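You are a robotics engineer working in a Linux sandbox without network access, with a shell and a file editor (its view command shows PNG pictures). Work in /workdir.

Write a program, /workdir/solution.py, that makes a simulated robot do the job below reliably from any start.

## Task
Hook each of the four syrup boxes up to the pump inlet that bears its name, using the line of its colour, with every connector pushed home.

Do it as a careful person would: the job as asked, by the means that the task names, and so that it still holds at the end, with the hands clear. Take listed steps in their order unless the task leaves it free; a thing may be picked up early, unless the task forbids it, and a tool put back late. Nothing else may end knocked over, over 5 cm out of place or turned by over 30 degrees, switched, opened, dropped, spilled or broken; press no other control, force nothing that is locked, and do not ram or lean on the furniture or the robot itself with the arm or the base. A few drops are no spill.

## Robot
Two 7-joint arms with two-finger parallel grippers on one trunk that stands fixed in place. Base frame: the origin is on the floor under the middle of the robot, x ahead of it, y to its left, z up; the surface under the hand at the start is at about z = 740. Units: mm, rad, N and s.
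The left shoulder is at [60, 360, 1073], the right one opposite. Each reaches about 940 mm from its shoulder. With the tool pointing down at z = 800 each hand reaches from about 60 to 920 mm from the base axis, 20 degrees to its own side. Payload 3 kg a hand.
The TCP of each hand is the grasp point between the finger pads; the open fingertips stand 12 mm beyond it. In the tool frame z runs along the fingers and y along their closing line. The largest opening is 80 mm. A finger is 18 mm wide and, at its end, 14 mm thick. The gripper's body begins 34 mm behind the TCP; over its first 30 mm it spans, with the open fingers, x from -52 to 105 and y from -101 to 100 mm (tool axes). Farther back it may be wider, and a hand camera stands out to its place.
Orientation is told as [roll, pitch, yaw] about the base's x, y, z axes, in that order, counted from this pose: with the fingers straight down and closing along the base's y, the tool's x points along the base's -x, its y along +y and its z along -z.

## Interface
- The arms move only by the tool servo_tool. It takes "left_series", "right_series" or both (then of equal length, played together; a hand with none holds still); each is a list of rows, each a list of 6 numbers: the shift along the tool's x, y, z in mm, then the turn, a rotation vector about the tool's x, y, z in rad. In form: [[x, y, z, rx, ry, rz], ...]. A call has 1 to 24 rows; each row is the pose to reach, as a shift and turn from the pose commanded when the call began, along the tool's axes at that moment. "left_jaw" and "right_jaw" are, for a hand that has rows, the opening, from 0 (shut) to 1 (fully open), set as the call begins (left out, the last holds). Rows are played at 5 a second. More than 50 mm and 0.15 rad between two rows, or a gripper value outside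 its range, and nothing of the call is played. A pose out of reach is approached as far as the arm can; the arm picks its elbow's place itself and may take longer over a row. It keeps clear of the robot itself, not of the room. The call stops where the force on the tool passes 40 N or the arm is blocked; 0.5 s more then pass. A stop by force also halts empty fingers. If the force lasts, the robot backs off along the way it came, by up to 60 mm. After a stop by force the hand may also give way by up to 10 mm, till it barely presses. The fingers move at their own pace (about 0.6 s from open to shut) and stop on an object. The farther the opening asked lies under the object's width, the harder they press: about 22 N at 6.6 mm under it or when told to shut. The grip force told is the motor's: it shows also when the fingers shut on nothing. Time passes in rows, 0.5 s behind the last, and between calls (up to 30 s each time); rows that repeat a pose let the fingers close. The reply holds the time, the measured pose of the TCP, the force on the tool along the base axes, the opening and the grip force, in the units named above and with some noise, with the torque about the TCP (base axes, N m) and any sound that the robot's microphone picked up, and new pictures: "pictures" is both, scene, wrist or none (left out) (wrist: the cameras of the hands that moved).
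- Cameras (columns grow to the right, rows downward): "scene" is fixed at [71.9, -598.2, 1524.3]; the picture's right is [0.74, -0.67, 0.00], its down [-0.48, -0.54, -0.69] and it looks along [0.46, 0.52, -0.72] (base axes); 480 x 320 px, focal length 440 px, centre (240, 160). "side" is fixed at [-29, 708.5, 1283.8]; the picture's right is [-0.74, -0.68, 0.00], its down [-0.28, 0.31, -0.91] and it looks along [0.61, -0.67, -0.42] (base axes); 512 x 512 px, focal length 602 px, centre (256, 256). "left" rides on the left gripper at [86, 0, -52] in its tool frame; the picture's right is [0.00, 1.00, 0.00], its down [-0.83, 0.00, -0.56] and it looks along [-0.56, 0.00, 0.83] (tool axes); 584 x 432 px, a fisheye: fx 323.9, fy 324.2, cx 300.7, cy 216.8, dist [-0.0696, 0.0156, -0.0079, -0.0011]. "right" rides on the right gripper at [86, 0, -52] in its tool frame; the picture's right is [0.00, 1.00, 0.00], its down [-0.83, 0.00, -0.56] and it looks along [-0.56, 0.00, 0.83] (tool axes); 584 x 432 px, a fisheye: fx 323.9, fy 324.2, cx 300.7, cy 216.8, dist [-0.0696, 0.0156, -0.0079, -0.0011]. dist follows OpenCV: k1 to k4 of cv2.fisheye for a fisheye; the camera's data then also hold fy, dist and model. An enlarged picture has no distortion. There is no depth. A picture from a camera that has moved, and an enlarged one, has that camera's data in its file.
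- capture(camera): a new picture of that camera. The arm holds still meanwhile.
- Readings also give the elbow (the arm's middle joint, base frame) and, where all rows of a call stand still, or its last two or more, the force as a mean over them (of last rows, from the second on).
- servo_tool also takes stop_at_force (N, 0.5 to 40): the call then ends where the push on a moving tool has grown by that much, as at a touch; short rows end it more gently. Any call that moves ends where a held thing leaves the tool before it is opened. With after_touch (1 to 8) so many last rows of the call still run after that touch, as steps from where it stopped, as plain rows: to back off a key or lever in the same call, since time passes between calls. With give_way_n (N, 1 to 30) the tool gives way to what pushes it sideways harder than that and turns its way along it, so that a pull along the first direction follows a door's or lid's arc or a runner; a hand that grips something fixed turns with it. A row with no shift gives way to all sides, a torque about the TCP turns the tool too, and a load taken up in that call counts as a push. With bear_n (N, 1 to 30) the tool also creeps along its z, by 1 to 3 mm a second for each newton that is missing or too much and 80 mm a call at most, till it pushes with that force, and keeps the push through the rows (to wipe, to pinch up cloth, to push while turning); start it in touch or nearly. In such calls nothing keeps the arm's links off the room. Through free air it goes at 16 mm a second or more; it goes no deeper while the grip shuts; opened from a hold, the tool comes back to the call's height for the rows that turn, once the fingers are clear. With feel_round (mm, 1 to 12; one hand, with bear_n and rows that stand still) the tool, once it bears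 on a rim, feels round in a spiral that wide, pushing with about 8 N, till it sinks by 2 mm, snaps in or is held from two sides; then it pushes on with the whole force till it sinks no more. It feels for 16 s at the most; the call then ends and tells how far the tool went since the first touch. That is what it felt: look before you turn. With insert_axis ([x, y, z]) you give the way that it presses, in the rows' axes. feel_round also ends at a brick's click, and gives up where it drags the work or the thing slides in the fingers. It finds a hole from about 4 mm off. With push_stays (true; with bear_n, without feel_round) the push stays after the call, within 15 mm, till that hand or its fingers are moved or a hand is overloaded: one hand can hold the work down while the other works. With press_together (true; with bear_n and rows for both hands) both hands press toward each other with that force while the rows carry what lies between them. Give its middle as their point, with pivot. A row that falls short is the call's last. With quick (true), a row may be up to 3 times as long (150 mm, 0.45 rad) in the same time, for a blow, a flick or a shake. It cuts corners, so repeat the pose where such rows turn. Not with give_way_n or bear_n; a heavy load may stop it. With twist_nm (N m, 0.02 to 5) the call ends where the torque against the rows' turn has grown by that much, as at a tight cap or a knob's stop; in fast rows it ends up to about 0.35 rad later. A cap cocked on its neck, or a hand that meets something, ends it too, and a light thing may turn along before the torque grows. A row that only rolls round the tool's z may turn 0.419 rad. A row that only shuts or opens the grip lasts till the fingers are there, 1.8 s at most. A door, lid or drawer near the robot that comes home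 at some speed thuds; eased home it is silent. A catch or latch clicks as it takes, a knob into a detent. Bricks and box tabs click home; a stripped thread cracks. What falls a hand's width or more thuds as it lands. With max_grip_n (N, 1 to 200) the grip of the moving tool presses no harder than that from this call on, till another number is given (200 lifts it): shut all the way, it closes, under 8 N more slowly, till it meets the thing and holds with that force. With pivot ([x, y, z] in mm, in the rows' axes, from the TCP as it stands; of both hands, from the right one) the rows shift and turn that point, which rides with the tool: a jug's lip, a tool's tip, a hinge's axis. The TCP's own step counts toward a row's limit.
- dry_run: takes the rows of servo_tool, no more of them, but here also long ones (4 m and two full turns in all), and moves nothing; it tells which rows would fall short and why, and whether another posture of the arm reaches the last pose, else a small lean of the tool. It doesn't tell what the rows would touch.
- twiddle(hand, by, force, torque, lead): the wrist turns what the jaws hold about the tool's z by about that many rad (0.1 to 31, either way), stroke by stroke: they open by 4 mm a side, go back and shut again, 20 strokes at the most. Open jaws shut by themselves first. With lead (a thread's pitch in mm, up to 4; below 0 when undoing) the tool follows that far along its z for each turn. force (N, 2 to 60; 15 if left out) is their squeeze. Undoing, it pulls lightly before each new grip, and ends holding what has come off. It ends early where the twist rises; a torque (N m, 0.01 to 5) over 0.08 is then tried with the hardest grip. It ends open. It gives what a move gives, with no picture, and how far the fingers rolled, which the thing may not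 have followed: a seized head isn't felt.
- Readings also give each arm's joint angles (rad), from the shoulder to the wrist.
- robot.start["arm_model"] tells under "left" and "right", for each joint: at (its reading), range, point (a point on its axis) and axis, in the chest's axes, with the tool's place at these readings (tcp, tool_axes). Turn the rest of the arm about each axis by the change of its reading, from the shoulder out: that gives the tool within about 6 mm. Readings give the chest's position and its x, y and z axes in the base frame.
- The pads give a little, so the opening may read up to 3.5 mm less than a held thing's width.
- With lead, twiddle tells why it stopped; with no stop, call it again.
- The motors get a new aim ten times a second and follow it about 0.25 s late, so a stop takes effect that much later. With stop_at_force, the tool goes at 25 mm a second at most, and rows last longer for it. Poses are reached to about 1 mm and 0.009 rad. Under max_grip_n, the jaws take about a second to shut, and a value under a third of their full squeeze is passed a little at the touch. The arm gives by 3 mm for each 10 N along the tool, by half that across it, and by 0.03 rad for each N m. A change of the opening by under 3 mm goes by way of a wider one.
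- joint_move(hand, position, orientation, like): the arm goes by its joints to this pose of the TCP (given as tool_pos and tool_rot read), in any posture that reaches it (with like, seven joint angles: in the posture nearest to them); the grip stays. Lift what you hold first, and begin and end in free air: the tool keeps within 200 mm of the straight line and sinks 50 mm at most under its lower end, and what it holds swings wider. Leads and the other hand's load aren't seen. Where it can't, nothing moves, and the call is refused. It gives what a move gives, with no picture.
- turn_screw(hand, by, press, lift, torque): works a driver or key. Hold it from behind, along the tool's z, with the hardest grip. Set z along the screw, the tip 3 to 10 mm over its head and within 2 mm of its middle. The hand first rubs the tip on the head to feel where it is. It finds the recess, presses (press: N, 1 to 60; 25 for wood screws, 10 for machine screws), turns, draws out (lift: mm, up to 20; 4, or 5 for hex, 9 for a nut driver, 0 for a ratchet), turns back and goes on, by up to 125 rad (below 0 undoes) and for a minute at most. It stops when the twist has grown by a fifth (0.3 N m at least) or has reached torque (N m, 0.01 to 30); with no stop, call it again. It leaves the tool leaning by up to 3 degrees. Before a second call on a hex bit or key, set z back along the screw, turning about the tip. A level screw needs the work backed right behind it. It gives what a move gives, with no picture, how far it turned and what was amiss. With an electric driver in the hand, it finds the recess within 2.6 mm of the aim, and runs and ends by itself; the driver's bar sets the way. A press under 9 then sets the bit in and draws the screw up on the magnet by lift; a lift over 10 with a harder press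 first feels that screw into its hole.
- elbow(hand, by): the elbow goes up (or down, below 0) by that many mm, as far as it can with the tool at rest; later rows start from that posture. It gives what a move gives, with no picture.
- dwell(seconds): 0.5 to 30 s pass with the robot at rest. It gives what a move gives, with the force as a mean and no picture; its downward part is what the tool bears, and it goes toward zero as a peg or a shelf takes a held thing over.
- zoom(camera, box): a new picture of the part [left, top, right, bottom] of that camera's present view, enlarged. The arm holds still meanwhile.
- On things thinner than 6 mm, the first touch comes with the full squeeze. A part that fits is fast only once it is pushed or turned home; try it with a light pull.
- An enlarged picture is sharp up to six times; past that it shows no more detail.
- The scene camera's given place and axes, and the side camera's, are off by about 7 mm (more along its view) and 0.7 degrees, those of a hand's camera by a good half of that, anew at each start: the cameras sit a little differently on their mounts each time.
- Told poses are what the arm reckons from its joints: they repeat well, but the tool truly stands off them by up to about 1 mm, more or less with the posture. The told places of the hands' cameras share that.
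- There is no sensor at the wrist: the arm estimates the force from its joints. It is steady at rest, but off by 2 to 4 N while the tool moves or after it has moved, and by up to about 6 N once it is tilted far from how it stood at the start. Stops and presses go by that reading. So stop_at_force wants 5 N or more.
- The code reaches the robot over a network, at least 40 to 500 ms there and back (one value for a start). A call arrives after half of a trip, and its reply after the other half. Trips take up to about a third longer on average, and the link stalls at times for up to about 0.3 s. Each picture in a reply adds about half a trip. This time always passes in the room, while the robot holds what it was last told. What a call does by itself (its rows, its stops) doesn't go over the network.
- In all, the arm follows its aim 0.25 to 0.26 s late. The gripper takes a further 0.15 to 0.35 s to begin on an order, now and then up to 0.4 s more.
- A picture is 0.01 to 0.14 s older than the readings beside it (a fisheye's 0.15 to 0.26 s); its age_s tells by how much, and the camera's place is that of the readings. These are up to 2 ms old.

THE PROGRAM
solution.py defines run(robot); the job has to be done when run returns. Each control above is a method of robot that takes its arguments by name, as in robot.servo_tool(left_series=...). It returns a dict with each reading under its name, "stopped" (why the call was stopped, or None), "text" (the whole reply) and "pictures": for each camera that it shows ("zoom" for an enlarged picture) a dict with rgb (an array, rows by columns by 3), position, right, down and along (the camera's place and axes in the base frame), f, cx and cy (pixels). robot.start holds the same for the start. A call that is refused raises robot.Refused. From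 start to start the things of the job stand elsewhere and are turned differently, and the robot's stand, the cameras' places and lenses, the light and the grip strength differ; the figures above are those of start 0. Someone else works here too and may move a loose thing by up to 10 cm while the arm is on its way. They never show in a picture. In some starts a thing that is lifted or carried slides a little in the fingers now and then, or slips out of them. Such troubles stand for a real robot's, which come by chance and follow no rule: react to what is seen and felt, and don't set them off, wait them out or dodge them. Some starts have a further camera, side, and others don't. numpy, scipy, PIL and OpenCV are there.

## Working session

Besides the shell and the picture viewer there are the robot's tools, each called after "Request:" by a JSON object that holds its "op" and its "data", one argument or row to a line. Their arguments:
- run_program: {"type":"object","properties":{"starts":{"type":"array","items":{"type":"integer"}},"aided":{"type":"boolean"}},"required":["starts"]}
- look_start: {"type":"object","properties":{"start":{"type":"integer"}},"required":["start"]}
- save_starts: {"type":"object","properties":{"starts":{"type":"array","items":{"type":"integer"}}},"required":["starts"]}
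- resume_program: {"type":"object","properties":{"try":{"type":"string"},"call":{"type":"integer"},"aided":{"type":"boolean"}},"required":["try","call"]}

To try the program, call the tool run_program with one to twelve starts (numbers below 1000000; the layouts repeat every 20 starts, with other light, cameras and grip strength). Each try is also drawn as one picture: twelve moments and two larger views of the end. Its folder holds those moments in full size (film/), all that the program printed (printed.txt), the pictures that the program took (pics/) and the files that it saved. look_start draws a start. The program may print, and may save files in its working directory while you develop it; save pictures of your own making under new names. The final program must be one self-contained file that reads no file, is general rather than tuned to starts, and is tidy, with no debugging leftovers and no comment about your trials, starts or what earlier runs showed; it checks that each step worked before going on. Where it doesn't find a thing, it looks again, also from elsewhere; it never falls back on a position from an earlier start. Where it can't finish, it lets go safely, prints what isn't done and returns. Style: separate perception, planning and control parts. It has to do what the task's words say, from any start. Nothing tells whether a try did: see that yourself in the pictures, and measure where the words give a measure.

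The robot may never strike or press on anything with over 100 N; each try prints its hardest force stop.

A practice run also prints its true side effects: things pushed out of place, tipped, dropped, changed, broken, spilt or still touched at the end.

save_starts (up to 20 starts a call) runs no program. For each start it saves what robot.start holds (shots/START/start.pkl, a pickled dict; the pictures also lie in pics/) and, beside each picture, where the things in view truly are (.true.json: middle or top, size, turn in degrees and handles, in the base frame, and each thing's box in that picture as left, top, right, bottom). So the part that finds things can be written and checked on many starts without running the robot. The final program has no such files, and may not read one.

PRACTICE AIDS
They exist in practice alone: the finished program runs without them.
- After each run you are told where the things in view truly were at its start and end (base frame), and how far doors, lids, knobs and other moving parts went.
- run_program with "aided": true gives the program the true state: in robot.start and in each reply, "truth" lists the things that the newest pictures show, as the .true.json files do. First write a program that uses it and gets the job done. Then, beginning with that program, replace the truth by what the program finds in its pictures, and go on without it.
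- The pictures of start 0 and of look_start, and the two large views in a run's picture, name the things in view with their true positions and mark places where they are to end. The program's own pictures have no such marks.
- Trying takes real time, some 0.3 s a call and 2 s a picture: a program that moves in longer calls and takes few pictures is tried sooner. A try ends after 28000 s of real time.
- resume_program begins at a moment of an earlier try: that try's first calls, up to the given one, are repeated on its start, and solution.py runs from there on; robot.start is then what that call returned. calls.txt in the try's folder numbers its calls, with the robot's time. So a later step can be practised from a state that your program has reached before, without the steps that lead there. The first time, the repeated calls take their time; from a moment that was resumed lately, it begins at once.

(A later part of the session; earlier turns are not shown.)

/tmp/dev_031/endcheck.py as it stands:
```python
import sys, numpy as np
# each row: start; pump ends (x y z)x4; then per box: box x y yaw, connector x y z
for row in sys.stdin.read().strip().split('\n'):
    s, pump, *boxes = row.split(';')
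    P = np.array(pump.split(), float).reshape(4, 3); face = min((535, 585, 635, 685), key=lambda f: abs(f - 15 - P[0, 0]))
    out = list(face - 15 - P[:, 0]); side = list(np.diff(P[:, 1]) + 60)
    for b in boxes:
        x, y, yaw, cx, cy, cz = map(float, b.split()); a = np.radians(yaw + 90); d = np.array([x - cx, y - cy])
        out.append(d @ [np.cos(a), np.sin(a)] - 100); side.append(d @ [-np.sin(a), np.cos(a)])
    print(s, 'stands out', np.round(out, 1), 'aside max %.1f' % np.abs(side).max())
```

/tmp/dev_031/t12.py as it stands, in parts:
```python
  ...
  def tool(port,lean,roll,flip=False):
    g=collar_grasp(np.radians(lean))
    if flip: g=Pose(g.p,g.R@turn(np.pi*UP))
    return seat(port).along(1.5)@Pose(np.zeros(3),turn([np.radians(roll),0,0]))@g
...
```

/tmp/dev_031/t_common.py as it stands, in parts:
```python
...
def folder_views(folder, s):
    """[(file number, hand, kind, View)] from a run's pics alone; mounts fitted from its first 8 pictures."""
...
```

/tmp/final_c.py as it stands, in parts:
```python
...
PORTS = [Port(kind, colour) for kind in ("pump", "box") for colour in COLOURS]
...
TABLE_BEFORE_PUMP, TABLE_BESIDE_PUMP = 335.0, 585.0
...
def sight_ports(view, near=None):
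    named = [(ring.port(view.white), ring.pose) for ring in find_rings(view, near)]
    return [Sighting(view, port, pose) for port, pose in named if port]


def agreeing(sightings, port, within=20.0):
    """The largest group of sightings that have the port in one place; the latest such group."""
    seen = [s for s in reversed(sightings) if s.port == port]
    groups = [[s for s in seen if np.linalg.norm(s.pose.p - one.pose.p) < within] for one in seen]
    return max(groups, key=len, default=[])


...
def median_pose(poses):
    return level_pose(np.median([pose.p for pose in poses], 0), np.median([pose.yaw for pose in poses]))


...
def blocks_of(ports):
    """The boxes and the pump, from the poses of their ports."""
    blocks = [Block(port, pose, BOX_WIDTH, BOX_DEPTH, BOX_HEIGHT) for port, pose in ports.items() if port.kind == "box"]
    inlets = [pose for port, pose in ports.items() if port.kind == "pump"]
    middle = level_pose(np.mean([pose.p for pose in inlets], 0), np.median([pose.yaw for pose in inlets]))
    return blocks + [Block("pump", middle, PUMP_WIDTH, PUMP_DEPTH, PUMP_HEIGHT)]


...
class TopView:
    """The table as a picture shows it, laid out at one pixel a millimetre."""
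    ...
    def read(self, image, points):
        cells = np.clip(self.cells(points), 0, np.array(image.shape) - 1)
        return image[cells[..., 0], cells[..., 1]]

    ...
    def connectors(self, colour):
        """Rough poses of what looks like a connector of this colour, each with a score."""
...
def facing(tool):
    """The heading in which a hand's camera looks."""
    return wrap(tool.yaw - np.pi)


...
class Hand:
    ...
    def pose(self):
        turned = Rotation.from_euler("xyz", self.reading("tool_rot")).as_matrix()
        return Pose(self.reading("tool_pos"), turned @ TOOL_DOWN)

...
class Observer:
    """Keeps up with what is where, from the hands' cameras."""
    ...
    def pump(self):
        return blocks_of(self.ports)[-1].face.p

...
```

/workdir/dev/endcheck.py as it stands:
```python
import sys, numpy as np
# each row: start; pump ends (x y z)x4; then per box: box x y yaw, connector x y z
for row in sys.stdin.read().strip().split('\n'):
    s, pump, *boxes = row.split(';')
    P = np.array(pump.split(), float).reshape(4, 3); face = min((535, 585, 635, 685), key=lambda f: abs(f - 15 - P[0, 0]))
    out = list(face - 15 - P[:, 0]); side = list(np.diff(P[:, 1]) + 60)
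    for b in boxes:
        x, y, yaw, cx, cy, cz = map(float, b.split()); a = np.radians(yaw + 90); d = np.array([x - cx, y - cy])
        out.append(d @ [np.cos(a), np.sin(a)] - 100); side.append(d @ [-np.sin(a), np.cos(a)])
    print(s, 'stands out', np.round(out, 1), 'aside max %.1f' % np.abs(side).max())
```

Request:
{"op": "run_program", "data": {
  "starts": [201,221,212,217,204,210,202,203,205,206,207,208]
}}

```text
start 201: the program ran to its end; ended at 1385 s after 572 calls; force stops 0; side effects: none; picture: runs/040_start201/film.png
truly, at the start (base frame, mm): orange syrup line middle [262.0, 92.0, 744.0]; orange connector middle [241.0, 386.0, 751.0], turned 4.0 degrees; orange connector middle [279.0, -203.0, 751.0], turned -176.0 degrees; red syrup line middle [335.0, 9.0, 744.0]; red connector middle [332.0, 304.0, 751.0], turned 0.0 degrees; red connector middle [332.0, -287.0, 751.0], turned -180.0 degrees; brown syrup line middle [474.0, -42.0, 744.0]; brown connector middle [481.0, 253.0, 751.0], turned -4.0 degrees; brown connector middle [477.0, -338.0, 751.0], turned -178.0 degrees; green syrup line middle [456.0, 192.0, 744.0]; green connector middle [468.0, 487.0, 751.0], turned -3.0 degrees; green connector middle [439.0, -102.0, 751.0], turned 177.0 degrees; cola syrup box middle [600.0, 437.0, 835.0], turned -91.0 degrees; lime syrup box middle [610.0, 291.0, 835.0], turned -94.0 degrees; orange syrup box middle [585.0, -125.0, 835.0], turned -100.0 degrees; tea syrup box middle [607.0, -301.0, 835.0], turned -114.0 degrees
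truly, at the end (base frame, mm): orange syrup line middle [361.0, 48.0, 763.0]; orange connector middle [520.0, 173.0, 790.0], turned -89.0 degrees; orange connector middle [486.0, -109.0, 790.0], turned -100.0 degrees; red syrup line middle [392.0, 239.0, 765.0]; red connector middle [500.0, 439.0, 790.0], turned -92.0 degrees; red connector middle [519.0, 113.0, 790.0], turned -89.0 degrees; brown syrup line middle [396.0, -55.0, 762.0]; brown connector middle [520.0, 53.0, 790.0], turned -90.0 degrees; brown connector middle [516.0, -259.0, 790.0], turned -114.0 degrees; green syrup line middle [379.0, 147.0, 761.0]; green connector middle [510.0, 299.0, 790.0], turned -94.0 degrees; green connector middle [520.0, -7.0, 790.0], turned -90.0 degrees; cola syrup box middle [600.0, 437.0, 835.0], turned -91.0 degrees; tea syrup box middle [607.0, -301.0, 835.0], turned -114.0 degrees; lime syrup box middle [610.0, 291.0, 835.0], turned -94.0 degrees; orange syrup box middle [585.0, -125.0, 835.0], turned -100.0 degrees

start 221: the program ran to its end; ended at 1544 s after 639 calls; force stops 0; side effects: none; picture: runs/040_start221/film.png
truly, at the start (base frame, mm): orange syrup line middle [262.0, 91.0, 744.0]; orange connector middle [241.0, 386.0, 751.0], turned 4.0 degrees; orange connector middle [279.0, -203.0, 751.0], turned -176.0 degrees; red syrup line middle [335.0, 8.0, 744.0]; red connector middle [333.0, 303.0, 751.0], turned 0.0 degrees; red connector middle [332.0, -287.0, 751.0], turned 180.0 degrees; brown syrup line middle [474.0, -43.0, 744.0]; brown connector middle [481.0, 253.0, 751.0], turned -4.0 degrees; brown connector middle [477.0, -338.0, 751.0], turned -178.0 degrees; green syrup line middle [456.0, 192.0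, 744.0]; green connector middle [468.0, 487.0, 751.0], turned -3.0 degrees; green connector middle [439.0, -103.0, 751.0], turned 177.0 degrees; lime syrup box middle [610.0, 291.0, 835.0], turned -94.0 degrees; cola syrup box middle [600.0, 437.0, 835.0], turned -91.0 degrees; orange syrup box middle [585.0, -126.0, 835.0], turned -100.0 degrees; tea syrup box middle [607.0, -301.0, 835.0], turned -114.0 degrees
truly, at the end (base frame, mm): orange syrup line middle [361.0, 49.0, 762.0]; orange connector middle [520.0, 173.0, 790.0], turned -90.0 degrees; orange connector middle [486.0, -108.0, 790.0], turned -101.0 degrees; red syrup line middle [387.0, 246.0, 764.0]; red connector middle [500.0, 439.0, 790.0], turned -91.0 degrees; red connector middle [520.0, 113.0, 790.0], turned -90.0 degrees; brown syrup line middle [401.0, -49.0, 762.0]; brown connector middle [520.0, 53.0, 790.0], turned -90.0 degrees; brown connector middle [516.0, -260.0, 790.0], turned -114.0 degrees; green syrup line middle [379.0, 150.0, 760.0]; green connector middle [510.0, 298.0, 790.0], turned -93.0 degrees; green connector middle [520.0, -7.0, 790.0], turned -90.0 degrees; cola syrup box middle [600.0, 437.0, 835.0], turned -91.0 degrees; tea syrup box middle [607.0, -301.0, 835.0], turned -114.0 degrees; lime syrup box middle [610.0, 291.0, 835.0], turned -94.0 degrees; orange syrup box middle [585.0, -126.0, 835.0], turned -100.0 degrees

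start 212: the program ran to its end; ended at 987 s after 460 calls; force stops 0; side effects: none; picture: runs/040_start212/film.png
truly, at the start (base frame, mm): orange syrup line middle [265.0, -138.0, 744.0]; orange connector middle [238.0, 155.0, 751.0], turned 5.0 degrees; orange connector middle [288.0, -433.0, 751.0], turned -175.0 degrees; red syrup line middle [329.0, -44.0, 744.0]; red connector middle [332.0, 250.0, 751.0], turned -1.0 degrees; red connector middle [323.0, -340.0, 751.0], turned 179.0 degrees; brown syrup line middle [390.0, -140.0, 745.0]; brown connector middle [407.0, 154.0, 755.0], turned -5.0 degrees; brown connector middle [377.0, -435.0, 751.0], turned 178.0 degrees; green syrup line middle [424.0, -27.0, 744.0]; green connector middle [381.0, 265.0, 751.0], turned 8.0 degrees; green connector middle [461.0, -320.0, 751.0], turned -172.0 degrees; lime syrup box middle [609.0, 154.0, 835.0], turned -86.0 degrees; orange syrup box middle [603.0, -281.0, 835.0], turned -98.0 degrees; tea syrup box middle [613.0, -434.0, 835.0], turned -88.0 degrees; cola syrup box middle [574.0, 324.0, 835.0], turned -62.0 degrees
truly, at the end (base frame, mm): orange syrup line middle [370.0, -117.0, 762.0]; orange connector middle [520.0, 23.0, 790.0], turned -90.0 degrees; orange connector middle [504.0, -268.0, 790.0], turned -98.0 degrees; red syrup line middle [369.0, 88.0, 761.0]; red connector middle [486.0, 278.0, 790.0], turned -62.0 degrees; red connector middle [520.0, -37.0, 790.0], turned -90.0 degrees; brown syrup line middle [386.0, -267.0, 760.0]; brown connector middle [520.0, -97.0, 790.0], turned -90.0 degrees; brown connector middle [513.0, -438.0, 790.0], turned -88.0 degrees; green syrup line middle [378.0, 0.0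, 759.0]; green connector middle [509.0, 147.0, 790.0], turned -86.0 degrees; green connector middle [520.0, -157.0, 790.0], turned -91.0 degrees; cola syrup box middle [574.0, 324.0, 835.0], turned -62.0 degrees; tea syrup box middle [613.0, -434.0, 835.0], turned -88.0 degrees; orange syrup box middle [603.0, -281.0, 835.0], turned -98.0 degrees; lime syrup box middle [609.0, 154.0, 835.0], turned -86.0 degrees

start 217: the program ran to its end; ended at 1617 s after 682 calls; force stops 0; side effects: none; picture: runs/040_start217/film.png
truly, at the start (base frame, mm): orange syrup line middle [268.0, 108.0, 744.0]; orange connector middle [253.0, 402.0, 751.0], turned 3.0 degrees; orange connector middle [280.0, -187.0, 751.0], turned -177.0 degrees; red syrup line middle [338.0, -19.0, 744.0]; red connector middle [330.0, 276.0, 751.0], turned 1.0 degrees; red connector middle [342.0, -314.0, 751.0], turned -179.0 degrees; brown syrup line middle [376.0, 62.0, 744.0]; brown connector middle [366.0, 357.0, 751.0], turned 2.0 degrees; brown connector middle [383.0, -233.0, 751.0], turned -178.0 degrees; green syrup line middle [485.0, 143.0, 744.0]; green connector middle [482.0, 435.0, 751.0], turned -9.0 degrees; green connector middle [487.0, -151.0, 751.0], turned 180.0 degrees; lime syrup box middle [583.0, 293.0, 837.0], turned -102.0 degrees; cola syrup box middle [610.0, 475.0, 835.0], turned -76.0 degrees; orange syrup box middle [604.0, -126.0, 835.0], turned -89.0 degrees; tea syrup box middle [555.0, -275.0, 835.0], turned -91.0 degrees
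truly, at the end (base frame, mm): orange syrup line middle [385.0, 17.0, 769.0]; orange connector middle [519.0, 173.0, 790.0], turned -89.0 degrees; orange connector middle [504.0, -127.0, 790.0], turned -89.0 degrees; red syrup line middle [403.0, 230.0, 770.0]; red connector middle [513.0, 451.0, 790.0], turned -76.0 degrees; red connector middle [520.0, 113.0, 790.0], turned -90.0 degrees; brown syrup line middle [381.0, -58.0, 763.0]; brown connector middle [520.0, 53.0, 790.0], turned -90.0 degrees; brown connector middle [455.0, -273.0, 790.0], turned -92.0 degrees; green syrup line middle [374.0, 156.0, 757.0]; green connector middle [488.0, 310.0, 790.0], turned -101.0 degrees; green connector middle [520.0, -7.0, 790.0], turned -90.0 degrees; tea syrup box middle [556.0, -275.0, 835.0], turned -91.0 degrees; lime syrup box middle [586.0, 291.0, 835.0], turned -101.0 degrees; cola syrup box middle [610.0, 475.0, 835.0], turned -76.0 degrees; orange syrup box middle [604.0, -126.0, 835.0], turned -89.0 degrees

start 204: the program ran to its end; ended at 1132 s after 490 calls; force stops 0; side effects: none; picture: runs/040_start204/film.png
truly, at the start (base frame, mm): orange syrup line middle [259.0, -60.0, 744.0]; orange connector middle [232.0, 227.0, 751.0], turned -10.0 degrees; orange connector middle [343.0, -339.0, 751.0], turned -169.0 degrees; red syrup line middle [297.0, 56.0, 744.0]; red connector middle [253.0, 347.0, 751.0], turned 4.0 degrees; red connector middle [286.0, -232.0, 751.0], turned 163.0 degrees; brown syrup line middle [413.0, 120.0, 744.0]; brown connector middle [396.0, 413.0, 751.0], turned 2.0 degrees; brown connector middle [361.0, -162.0, 751.0], turned 151.0 degrees; green syrup line middle [382.0, 48.0,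 745.0]; green connector middle [362.0, 310.0, 751.0], turned -31.0 degrees; green connector middle [449.0, -218.0, 751.0], turned 172.0 degrees; lime syrup box middle [609.0, 246.0, 835.0], turned -94.0 degrees; cola syrup box middle [544.0, 386.0, 835.0], turned -91.0 degrees; orange syrup box middle [611.0, -175.0, 835.0], turned -86.0 degrees; tea syrup box middle [546.0, -310.0, 835.0], turned -88.0 degrees
truly, at the end (base frame, mm): orange syrup line middle [381.0, -45.0, 763.0]; orange connector middle [520.0, 123.0, 790.0], turned -90.0 degrees; orange connector middle [511.0, -182.0, 790.0], turned -85.0 degrees; red syrup line middle [366.0, 183.0, 764.0]; red connector middle [444.0, 387.0, 790.0], turned -90.0 degrees; red connector middle [520.0, 63.0, 790.0], turned -90.0 degrees; brown syrup line middle [384.0, -97.0, 765.0]; brown connector middle [520.0, 3.0, 790.0], turned -90.0 degrees; brown connector middle [446.0, -313.0, 790.0], turned 91.0 degrees; green syrup line middle [378.0, 103.0, 761.0]; green connector middle [508.0, 252.0, 790.0], turned -92.0 degrees; green connector middle [520.0, -57.0, 790.0], turned -90.0 degrees; cola syrup box middle [544.0, 386.0, 835.0], turned -91.0 degrees; tea syrup box middle [546.0, -310.0, 835.0], turned -88.0 degrees; lime syrup box middle [609.0, 246.0, 835.0], turned -94.0 degrees; orange syrup box middle [611.0, -175.0, 835.0], turned -86.0 degrees

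start 210: the program ran to its end; ended at 1042 s after 464 calls; force stops 0; side effects: none; picture: runs/040_start210/film.png
truly, at the start (base frame, mm): orange syrup line middle [260.0, -77.0, 744.0]; orange connector middle [254.0, 218.0, 751.0], turned 1.0 degrees; orange connector middle [262.0, -372.0, 751.0], turned -179.0 degrees; red syrup line middle [286.0, 117.0, 744.0]; red connector middle [260.0, 411.0, 751.0], turned 5.0 degrees; red connector middle [308.0, -177.0, 751.0], turned -175.0 degrees; brown syrup line middle [449.0, 135.0, 744.0]; brown connector middle [421.0, 429.0, 751.0], turned 5.0 degrees; brown connector middle [472.0, -159.0, 751.0], turned -175.0 degrees; green syrup line middle [390.0, 77.0, 744.0]; green connector middle [377.0, 372.0, 751.0], turned 2.0 degrees; green connector middle [399.0, -218.0, 751.0], turned -178.0 degrees; orange syrup box middle [597.0, -172.0, 835.0], turned -86.0 degrees; tea syrup box middle [602.0, -332.0, 835.0], turned -84.0 degrees; cola syrup box middle [596.0, 432.0, 835.0], turned -72.0 degrees; lime syrup box middle [612.0, 253.0, 835.0], turned -82.0 degrees
truly, at the end (base frame, mm): orange syrup line middle [370.0, -31.0, 762.0]; orange connector middle [519.0, 123.0, 789.0], turned -90.0 degrees; orange connector middle [497.0, -179.0, 790.0], turned -86.0 degrees; red syrup line middle [398.0, 181.0, 764.0]; red connector middle [501.0, 401.0, 789.0], turned -71.0 degrees; red connector middle [520.0, 63.0, 790.0], turned -90.0 degrees; brown syrup line middle [408.0, -127.0, 764.0]; brown connector middle [520.0, 3.0, 790.0], turned -90.0 degrees; brown connector middle [503.0, -342.0, 790.0], turned 94.0 degrees; green syrup line middle [376.0, 83.0, 760.0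]; green connector middle [513.0, 238.0, 790.0], turned -80.0 degrees; green connector middle [519.0, -57.0, 790.0], turned -91.0 degrees; cola syrup box middle [596.0, 432.0, 835.0], turned -72.0 degrees; tea syrup box middle [602.0, -332.0, 835.0], turned -84.0 degrees; lime syrup box middle [612.0, 253.0, 835.0], turned -82.0 degrees; orange syrup box middle [597.0, -172.0, 835.0], turned -86.0 degrees

start 202: the program ran to its end; ended at 1005 s after 414 calls; force stops 0; side effects: none; picture: runs/040_start202/film.png
truly, at the start (base frame, mm): orange syrup line middle [370.0, 41.0, 744.0]; orange connector middle [422.0, 331.0, 751.0], turned -10.0 degrees; orange connector middle [320.0, -250.0, 751.0], turned 170.0 degrees; red syrup line middle [369.0, -96.0, 746.0]; red connector middle [364.0, 199.0, 751.0], turned 0.0 degrees; red connector middle [366.0, -391.0, 751.0], turned -180.0 degrees; brown syrup line middle [446.0, -153.0, 746.0]; brown connector middle [431.0, 140.0, 751.0], turned 3.0 degrees; brown connector middle [468.0, -445.0, 751.0], turned -178.0 degrees; green syrup line middle [452.0, -109.0, 746.0]; green connector middle [502.0, 180.0, 751.0], turned -9.0 degrees; green connector middle [409.0, -399.0, 751.0], turned 171.0 degrees; orange syrup box middle [616.0, -266.0, 835.0], turned -103.0 degrees; lime syrup box middle [638.0, 164.0, 835.0], turned -88.0 degrees; tea syrup box middle [643.0, -469.0, 835.0], turned -124.0 degrees; cola syrup box middle [640.0, 309.0, 835.0], turned -83.0 degrees
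truly, at the end (base frame, mm): orange syrup line middle [405.0, -115.0, 761.0]; orange connector middle [570.0, 23.0, 790.0], turned -90.0 degrees; orange connector middle [518.0, -244.0, 790.0], turned -103.0 degrees; red syrup line middle [429.0, 101.0, 761.0]; red connector middle [540.0, 297.0, 789.0], turned -84.0 degrees; red connector middle [570.0, -37.0, 790.0], turned -90.0 degrees; brown syrup line middle [461.0, -185.0, 762.0]; brown connector middle [570.0, -97.0, 790.0], turned -90.0 degrees; brown connector middle [560.0, -413.0, 790.0], turned -124.0 degrees; green syrup line middle [453.0, -47.0, 760.0]; green connector middle [538.0, 161.0, 790.0], turned -88.0 degrees; green connector middle [570.0, -157.0, 790.0], turned -90.0 degrees; orange syrup box middle [616.0, -266.0, 835.0], turned -103.0 degrees; cola syrup box middle [640.0, 309.0, 835.0], turned -83.0 degrees; tea syrup box middle [643.0, -469.0, 835.0], turned -124.0 degrees; lime syrup box middle [638.0, 164.0, 835.0], turned -88.0 degrees

start 203: the program ran to its end; ended at 1189 s after 565 calls; force stops 1, the hardest at 53 N; side effects: none; picture: runs/040_start203/film.png
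truly, at the start (base frame, mm): orange syrup line middle [376.0, 7.0, 744.0]; orange connector middle [364.0, 302.0, 751.0], turned 2.0 degrees; orange connector middle [384.0, -288.0, 751.0], turned -178.0 degrees; red syrup line middle [412.0, 179.0, 744.0]; red connector middle [392.0, 473.0, 751.0], turned 3.0 degrees; red connector middle [427.0, -116.0, 751.0], turned -177.0 degrees; brown syrup line middle [452.0, 49.0, 744.0]; brown connector middle [463.0, 344.0, 751.0], turned -3.0 degrees; brown connector middle [437.0, -246.0, 751.0], turned 178.0 degrees; green syrup line middle [514.0, -4.0, 744.0]; green connector middle [512.0, 291.0, 751.0], turned 0.0 degrees; green connector middle [511.0, -299.0, 751.0], turned 180.0 degrees; orange syrup box middle [680.0, -116.0, 835.0], turned -91.0 degrees; tea syrup box middle [659.0, -292.0, 835.0], turned -97.0 degrees; lime syrup box middle [680.0, 295.0, 835.0], turned -99.0 degrees; cola syrup box middle [699.0, 460.0, 835.0], turned -84.0 degrees
truly, at the end (base frame, mm): orange syrup line middle [472.0, 28.0, 766.0]; orange connector middle [620.0, 173.0, 790.0], turned -90.0 degrees; orange connector middle [580.0, -115.0, 790.0], turned -91.0 degrees; red syrup line middle [502.0, 228.0, 766.0]; red connector middle [600.0, 449.0, 790.0], turned -84.0 degrees; red connector middle [620.0, 113.0, 790.0], turned -89.0 degrees; brown syrup line middle [485.0, -56.0, 764.0]; brown connector middle [619.0, 53.0, 790.0], turned -91.0 degrees; brown connector middle [560.0, -279.0, 790.0], turned -98.0 degrees; green syrup line middle [503.0, 120.0, 752.0]; green connector middle [513.0, 367.0, 751.0], turned 23.0 degrees; green connector middle [620.0, -7.0, 790.0], turned -90.0 degrees; tea syrup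 box middle [659.0, -292.0, 835.0], turned -97.0 degrees; lime syrup box middle [680.0, 295.0, 835.0], turned -99.0 degrees; cola syrup box middle [700.0, 460.0, 835.0], turned -84.0 degrees; orange syrup box middle [680.0, -116.0, 835.0], turned -91.0 degrees
Trying again: the left hand was held up on its way.
Trying again: the connector didn't click home.
Trying again: the green connector is not where it was.
Trying again: the green connector is not where it was.
Not done: the lime line is not home in its box port.

start 205: the program ran to its end; ended at 949 s after 442 calls; force stops 0; side effects: none; picture: runs/040_start205/film.png
truly, at the start (base frame, mm): orange syrup line middle [366.0, 36.0, 744.0]; orange connector middle [370.0, 331.0, 751.0], turned -1.0 degrees; orange connector middle [356.0, -259.0, 751.0], turned 179.0 degrees; red syrup line middle [461.0, 163.0, 744.0]; red connector middle [531.0, 448.0, 751.0], turned -16.0 degrees; red connector middle [411.0, -128.0, 751.0], turned 168.0 degrees; brown syrup line middle [502.0, -92.0, 744.0]; brown connector middle [492.0, 201.0, 751.0], turned 4.0 degrees; brown connector middle [507.0, -386.0, 751.0], turned -178.0 degrees; green syrup line middle [556.0, 60.0, 744.0]; green connector middle [564.0, 354.0, 751.0], turned -8.0 degrees; green connector middle [575.0, -234.0, 751.0], turned -174.0 degrees; orange syrup box middle [715.0, -192.0, 835.0], turned -85.0 degrees; tea syrup box middle [720.0, -332.0, 835.0], turned -90.0 degrees; lime syrup box middle [660.0, 261.0, 835.0], turned -82.0 degrees; cola syrup box middle [685.0, 424.0, 835.0], turned -75.0 degrees
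truly, at the end (base frame, mm): orange syrup line middle [489.0, -50.0, 766.0]; orange connector middle [620.0, 123.0, 790.0], turned -89.0 degrees; orange connector middle [616.0, -200.0, 790.0], turned -86.0 degrees; red syrup line middle [494.0, 174.0, 764.0]; red connector middle [588.0, 398.0, 790.0], turned -75.0 degrees; red connector middle [620.0, 63.0, 790.0], turned -90.0 degrees; brown syrup line middle [516.0, -117.0, 762.0]; brown connector middle [620.0, 3.0, 790.0], turned -90.0 degrees; brown connector middle [620.0, -332.0, 790.0], turned -90.0 degrees; green syrup line middle [476.0, 103.0, 764.0]; green connector middle [560.0, 246.0, 790.0], turned -80.0 degrees; green connector middle [620.0, -57.0, 790.0], turned -90.0 degrees; cola syrup box middle [685.0, 424.0, 835.0], turned -75.0 degrees; lime syrup box middle [660.0, 261.0, 835.0], turned -82.0 degrees; tea syrup box middle [720.0, -332.0, 835.0], turned -90.0 degrees; orange syrup box middle [716.0, -192.0, 835.0], turned -85.0 degrees

start 206: the program ran to its end; ended at 1121 s after 514 calls; force stops 0; side effects: none; picture: runs/040_start206/film.png
truly, at the start (base frame, mm): orange syrup line middle [377.0, -41.0, 744.0]; orange connector middle [335.0, 251.0, 751.0], turned 8.0 degrees; orange connector middle [416.0, -334.0, 751.0], turned -172.0 degrees; red syrup line middle [395.0, 120.0, 745.0]; red connector middle [394.0, 415.0, 751.0], turned 0.0 degrees; red connector middle [385.0, -176.0, 754.0], turned 178.0 degrees; brown syrup line middle [435.0, 40.0, 745.0]; brown connector middle [458.0, 335.0, 751.0], turned -5.0 degrees; brown connector middle [418.0, -254.0, 756.0], turned 178.0 degrees; green syrup line middle [521.0, 41.0, 744.0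]; green connector middle [544.0, 335.0, 751.0], turned -5.0 degrees; green connector middle [493.0, -253.0, 751.0], turned 175.0 degrees; orange syrup box middle [690.0, -176.0, 835.0], turned -74.0 degrees; lime syrup box middle [690.0, 230.0, 835.0], turned -94.0 degrees; tea syrup box middle [698.0, -380.0, 835.0], turned -122.0 degrees; cola syrup box middle [694.0, 430.0, 835.0], turned -62.0 degrees
truly, at the end (base frame, mm): orange syrup line middle [476.0, -48.0, 764.0]; orange connector middle [620.0, 123.0, 790.0], turned -90.0 degrees; orange connector middle [594.0, -203.0, 790.0], turned -75.0 degrees; red syrup line middle [489.0, 176.0, 763.0]; red connector middle [605.0, 383.0, 790.0], turned -62.0 degrees; red connector middle [620.0, 63.0, 790.0], turned -90.0 degrees; brown syrup line middle [483.0, -137.0, 762.0]; brown connector middle [620.0, 3.0, 790.0], turned -90.0 degrees; brown connector middle [613.0, -327.0, 790.0], turned -122.0 degrees; green syrup line middle [469.0, 94.0, 759.0]; green connector middle [591.0, 237.0, 790.0], turned -94.0 degrees; green connector middle [620.0, -57.0, 790.0], turned -90.0 degrees; tea syrup box middle [698.0, -380.0, 835.0], turned -122.0 degrees; cola syrup box middle [694.0, 430.0, 835.0], turned -62.0 degrees; lime syrup box middle [690.0, 230.0, 835.0], turned -94.0 degrees; orange syrup box middle [690.0, -176.0, 835.0], turned -74.0 degrees
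Trying again: the connector didn't click home.

start 207: the program ran to its end; ended at 1071 s after 505 calls; force stops 0; side effects: none; picture: runs/040_start207/film.png
truly, at the start (base frame, mm): orange syrup line middle [358.0, 10.0, 744.0]; orange connector middle [332.0, 304.0, 751.0], turned 5.0 degrees; orange connector middle [380.0, -284.0, 751.0], turned -175.0 degrees; red syrup line middle [420.0, 93.0, 744.0]; red connector middle [407.0, 388.0, 751.0], turned 2.0 degrees; red connector middle [429.0, -202.0, 751.0], turned -178.0 degrees; brown syrup line middle [461.0, 113.0, 744.0]; brown connector middle [448.0, 409.0, 751.0], turned 4.0 degrees; brown connector middle [460.0, -182.0, 751.0], turned -180.0 degrees; green syrup line middle [506.0, -6.0, 744.0]; green connector middle [545.0, 286.0, 751.0], turned -8.0 degrees; green connector middle [463.0, -298.0, 751.0], turned 172.0 degrees; tea syrup box middle [695.0, -273.0, 835.0], turned -98.0 degrees; orange syrup box middle [668.0, -118.0, 835.0], turned -94.0 degrees; cola syrup box middle [702.0, 451.0, 835.0], turned -90.0 degrees; lime syrup box middle [680.0, 299.0, 835.0], turned -95.0 degrees
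truly, at the end (base frame, mm): orange syrup line middle [464.0, 32.0, 762.0]; orange connector middle [620.0, 173.0, 790.0], turned -90.0 degrees; orange connector middle [568.0, -111.0, 789.0], turned -94.0 degrees; red syrup line middle [487.0, 254.0, 761.0]; red connector middle [602.0, 450.0, 789.0], turned -90.0 degrees; red connector middle [620.0, 113.0, 790.0], turned -90.0 degrees; brown syrup line middle [513.0, -36.0, 764.0]; brown connector middle [619.0, 54.0, 790.0], turned -91.0 degrees; brown connector middle [596.0, -260.0, 790.0], turned -98.0 degrees; green syrup line middle [511.0, 88.0, 768.0]; green connector middle [580.0, 307.0, 790.0], turned 86.0 degrees; green connector middle [620.0, -7.0, 790.0], turned -90.0 degrees; lime syrup box middle [680.0, 299.0, 835.0], turned -95.0 degrees; cola syrup box middle [702.0, 451.0, 835.0], turned -90.0 degrees; tea syrup box middle [695.0, -273.0, 835.0], turned -98.0 degrees; orange syrup box middle [669.0, -118.0, 835.0], turned -94.0 degrees

start 208: the program ran to its end; ended at 1081 s after 494 calls; force stops 0; side effects: none; picture: runs/040_start208/film.png
truly, at the start (base frame, mm): orange syrup line middle [463.0, -157.0, 746.0]; orange connector middle [425.0, 129.0, 751.0], turned 21.0 degrees; orange connector middle [451.0, -450.0, 751.0], turned 177.0 degrees; red syrup line middle [390.0, -68.0, 744.0]; red connector middle [403.0, 226.0, 751.0], turned -3.0 degrees; red connector middle [372.0, -363.0, 751.0], turned 177.0 degrees; brown syrup line middle [485.0, 24.0, 746.0]; brown connector middle [456.0, 314.0, 751.0], turned 15.0 degrees; brown connector middle [532.0, -265.0, 751.0], turned -163.0 degrees; green syrup line middle [578.0, -71.0, 744.0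]; green connector middle [560.0, 224.0, 751.0], turned 3.0 degrees; green connector middle [593.0, -365.0, 751.0], turned -177.0 degrees; orange syrup box middle [679.0, -234.0, 835.0], turned -92.0 degrees; tea syrup box middle [719.0, -379.0, 835.0], turned -87.0 degrees; lime syrup box middle [679.0, 186.0, 835.0], turned -90.0 degrees; cola syrup box middle [715.0, 355.0, 835.0], turned -89.0 degrees
truly, at the end (base frame, mm): orange syrup line middle [486.0, -114.0, 764.0]; orange connector middle [620.0, 73.0, 790.0], turned -90.0 degrees; orange connector middle [579.0, -230.0, 790.0], turned -93.0 degrees; red syrup line middle [486.0, 177.0, 762.0]; red connector middle [615.0, 352.0, 790.0], turned -89.0 degrees; red connector middle [620.0, 13.0, 790.0], turned -90.0 degrees; brown syrup line middle [488.0, -208.0, 759.0]; brown connector middle [620.0, -47.0, 790.0], turned -90.0 degrees; brown connector middle [619.0, -384.0, 789.0], turned -87.0 degrees; green syrup line middle [464.0, 29.0, 756.0]; green connector middle [579.0, 185.0, 790.0], turned -90.0 degrees; green connector middle [620.0, -107.0, 790.0], turned -90.0 degrees; cola syrup box middle [715.0, 355.0, 835.0], turned -89.0 degrees; tea syrup box middle [719.0, -379.0, 835.0], turned -87.0 degrees; orange syrup box middle [679.0, -234.0, 835.0], turned -92.0 degrees; lime syrup box middle [679.0, 186.0, 835.0], turned -90.0 degrees
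Trying again: the left hand fell short.
Trying again: the left hand fell short.
```

```bash
cd /workdir
python3 dev/endcheck.py <<'E'
201;520 173 790 519 113 790 520 53 790 520 -7 790;585 -125 -100 486 -109 790;600 437 -91 500 439 790;607 -301 -114 516 -259 790;610 291 -94 510 299 790
221;520 173 790 520 113 790 520 53 790 520 -7 790;585 -126 -100 486 -108 790;600 437 -91 500 439 790;607 -301 -114 516 -260 790;610 291 -94 510 298 790
212;520 23 790 520 -37 790 520 -97 790 520 -157 790;603 -281 -98 504 -268 790;574 324 -62 486 278 790;613 -434 -88 513 -438 790;609 154 -86 509 147 790
217;519 173 790 520 113 790 520 53 790 520 -7 790;604 -126 -89 504 -127 790;610 475 -76 513 451 790;556 -275 -91 455 -273 790;586 291 -101 488 310 790
204;520 123 790 520 63 790 520 3 790 520 -57 790;611 -175 -86 511 -182 790;544 386 -91 444 387 790;546 -310 -88 446 -313 790;609 246 -94 508 252 790
210;519 123 789 520 63 790 520 3 790 519 -57 790;597 -172 -86 497 -179 790;596 432 -72 501 401 789;602 -332 -84 503 -342 790;612 253 -82 513 238 790
202;570 23 790 570 -37 790 570 -97 790 570 -157 790;616 -266 -103 518 -244 790;640 309 -83 540 297 789;643 -469 -124 560 -413 790;638 164 -88 538 161 790
205;620 123 790 620 63 790 620 3 790 620 -57 790;716 -192 -85 616 -200 790;685 424 -75 588 398 790;720 -332 -90 620 -332 790;660 261 -82 560 246 790
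206;620 123 790 620 63 790 620 3 790 620 -57 790;690 -176 -74 594 -203 790;694 430 -62 605 383 790;698 -380 -122 613 -327 790;690 230 -94 591 237 790
207;620 173 790 620 113 790 619 54 790 620 -7 790;669 -118 -94 568 -111 789;702 451 -90 602 450 789;695 -273 -98 596 -260 790;680 299 -95 580 307 790
208;620 73 790 620 13 790 620 -47 790 620 -107 790;679 -234 -92 579 -230 790;715 355 -89 615 352 790;719 -379 -87 619 -384 789;679 186 -90 579 185 790
E
cd dev; cat > t79.py <<'E'
exec(open('/workdir/dev/t_common.py').read())
class H:
    def __init__(s,n): s.name=n
f='040_start203'
V=folder_views(f,203); hands=[H('left'),H('right')]; ob=Observer(hands)
S=[s for n,h,k,v in V[:8] for s in sight_ports(v)]
ob.ports={p:median_pose([s.pose for s in agreeing(S,p)]) for p in PORTS}
pickle.dump(({tuple(k):(v.p,v.yaw) for k,v in ob.ports.items()}),open('/tmp/ports203.pkl','wb'))
for i,(n,h,k,v) in enumerate(V):
    if i>8 and k=='right' and V[i-1][2]=='left' and V[i-1][0]==n-1:
        views={hands[0]:V[i-1][3],hands[1]:v}
        xs, outward = ob.pump[0] + np.arange(-TABLE_BEFORE_PUMP, 100.0), np.arange(-70.0, TABLE_BESIDE_PUMP)
        top=TopView(V[i-1][3],xs,np.sort(ob.pump[1]+outward),blocks_of(ob.ports))
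        print(n,V[i-1][3].camera.p.round(),'; '.join('%s %.0f %.0f y%.0f s%.2f' % (c.colour, *c.pose.p[:2], np.degrees(c.pose.yaw),s) for s,c in sorted(top.connectors('green'),key=lambda e:-e[0])[:3]))
    elif k=='zoom': print('     zoom',n,v.tool.p.round(),'facing %.0f lean %.0f'%(np.degrees(facing(v.tool)),-np.degrees(v.tool.pitch)))
E
timeout 300 python3 t79.py
```

```text
201 stands out [0.  1.  0.  0.  0.3 0.  0.2 0.3] aside max 1.4
221 stands out [ 0.   0.   0.   0.   0.6  0.  -0.2  0.2] aside max 0.5
212 stands out [ 0.   0.   0.   0.  -0.2 -0.7  0.1  0.2] aside max 0.9
217 stands out [ 1.   0.   0.   0.   0.  -0.1  1.  -0.2] aside max 0.7
204 stands out [0.  0.  0.  0.  0.2 0.  0.  1.2] aside max 1.1
210 stands out [ 1.   0.   0.   1.   0.2 -0.1 -0.5  0.1] aside max 1.1
202 stands out [0.  0.  0.  0.  0.4 0.7 0.1 0. ] aside max 0.6
205 stands out [0.  0.  0.  0.  0.3 0.4 0.  1.1] aside max 0.9
206 stands out [ 0.   0.   0.   0.  -0.3  0.6  0.2 -0.8] aside max 0.5
207 stands out [ 0.   0.   1.   0.   1.2  0.  -0.2  0.3] aside max 1.0
208 stands out [0.  0.  0.  0.  0.1 0.  0.1 0. ] aside max 1.3
41 [ 362.  387. 1188.] green 512 291 y87 s2.46
     zoom 45 [359. 371. 987.] facing 93 lean -15
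     zoom 51 [364. 275. 837.] facing 92 lean 23
     zoom 63 [552. 144. 857.] facing -9 lean 21
86 [ 363.  388. 1188.] green 513 290 y87 s2.47
     zoom 92 [466. 414. 987.] facing 87 lean -15
     zoom 97 [461. 317. 836.] facing 88 lean 19
     zoom 108 [555.  54. 863.] facing 1 lean 19
130 [ 363.  388. 1188.] green 512 290 y90 s2.47
     zoom 133 [ 583. -299.  987.] facing 1 lean -15
     zoom 138 [ 509. -298.  848.] facing 0 lean 9
156 [ 363.  388. 1188.] green 510 354 y87 s2.50
     zoom 159 [ 422. -269.  987.] facing -120 lean -15
     zoom 164 [ 471. -185.  837.] facing -120 lean 31
     zoom 177 [554.  -6. 863.] facing -0 lean 30
196 [ 363.  388. 1188.] green 512 360 y111 s2.47
     zoom 201 [ 497. -105.  987.] facing 6 lean -15
     zoom 206 [ 424. -113.  848.] facing 4 lean 10
225 [ 364.  387. 1188.] green 512 362 y114 s2.43
     zoom 228 [ 482. -102.  986.] facing 9 lean -15
     zoom 233 [ 412. -114.  849.] facing 9 lean -0
252 [ 364.  387. 1188.] green 512 362 y114 s2.43
     zoom 257 [ 509. -174.  987.] facing -63 lean -15
     zoom 262 [464. -88. 836.] facing -65 lean 23
     zoom 273 [553. 114. 862.] facing 0 lean 23
294 [ 364.  387. 1187.] green 512 362 y114 s2.46
     zoom 297 [396. 504. 988.] facing 87 lean -15
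     zoom 301 [390. 406. 836.] facing 88 lean 19
324 [ 363.  387. 1188.] green 513 363 y114 s2.38
     zoom 327 [434. 484. 988.] facing 72 lean -15
     zoom 332 [405. 391. 836.] facing 72 lean 23
     zoom 342 [532. 443. 862.] facing 7 lean 23
362 [ 363.  387. 1189.] green 513 363 y114 s2.37
     zoom 366 [424. 483. 987.] facing 66 lean -15
     zoom 370 [386. 393. 837.] facing 67 lean 26
     zoom 379 [533. 443. 863.] facing 7 lean 27
397 [ 363.  388. 1188.] green 519 360 y108 s1.40
     zoom 402 [ 333. -251.  985.] facing -96 lean -15
     zoom 407 [ 383. -233.  836.] facing -94 lean 23
     zoom 416 [ 514. -112.  863.] facing -0 lean 23
435 [ 364.  387. 1188.] green 517 363 y108 s1.69
     zoom 440 [ 401. -251.  988.] facing -78 lean -15
     zoom 444 [ 425. -230.  837.] facing -77 lean 23
     zoom 454 [ 495. -270.  863.] facing -6 lean 22
475 [ 364.  388. 1188.] green 506 372 y120 s1.31
     zoom 478 [566. 408. 987.] facing 30 lean -15
484 [ 363.  387. 1188.] green 506 372 y120 s1.34
490 [ 508.  288. 1188.] green 518 363 y108 s1.30
     zoom 512 [584. 384. 987.] facing 18 lean -15
518 [ 364.  387. 1188.] green 506 372 y120 s1.38
524 [ 508.  287. 1188.] green 518 363 y108 s1.26
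549 [ 438.  518. 1188.] green 507 373 y117 s0.88
561 [ 598.  408. 1169.] green 517 361 y114 s1.41
588 [ 364.  388. 1187.] green 507 373 y117 s1.43
     zoom 591 [ 687.  116. 1047.] facing -0 lean -8
     zoom 594 [ 688.  175. 1045.] facing 0 lean -8
     zoom 597 [ 667.  454. 1047.] facing 4 lean -8
     zoom 602 [ 628. -282. 1046.] facing -3 lean -8
     zoom 605 [ 648. -115. 1046.] facing -0 lean -8
     zoom 608 [ 687.   -6. 1045.] facing 1 lean -8
     zoom 611 [ 687.   53. 1046.] facing 1 lean -8
```

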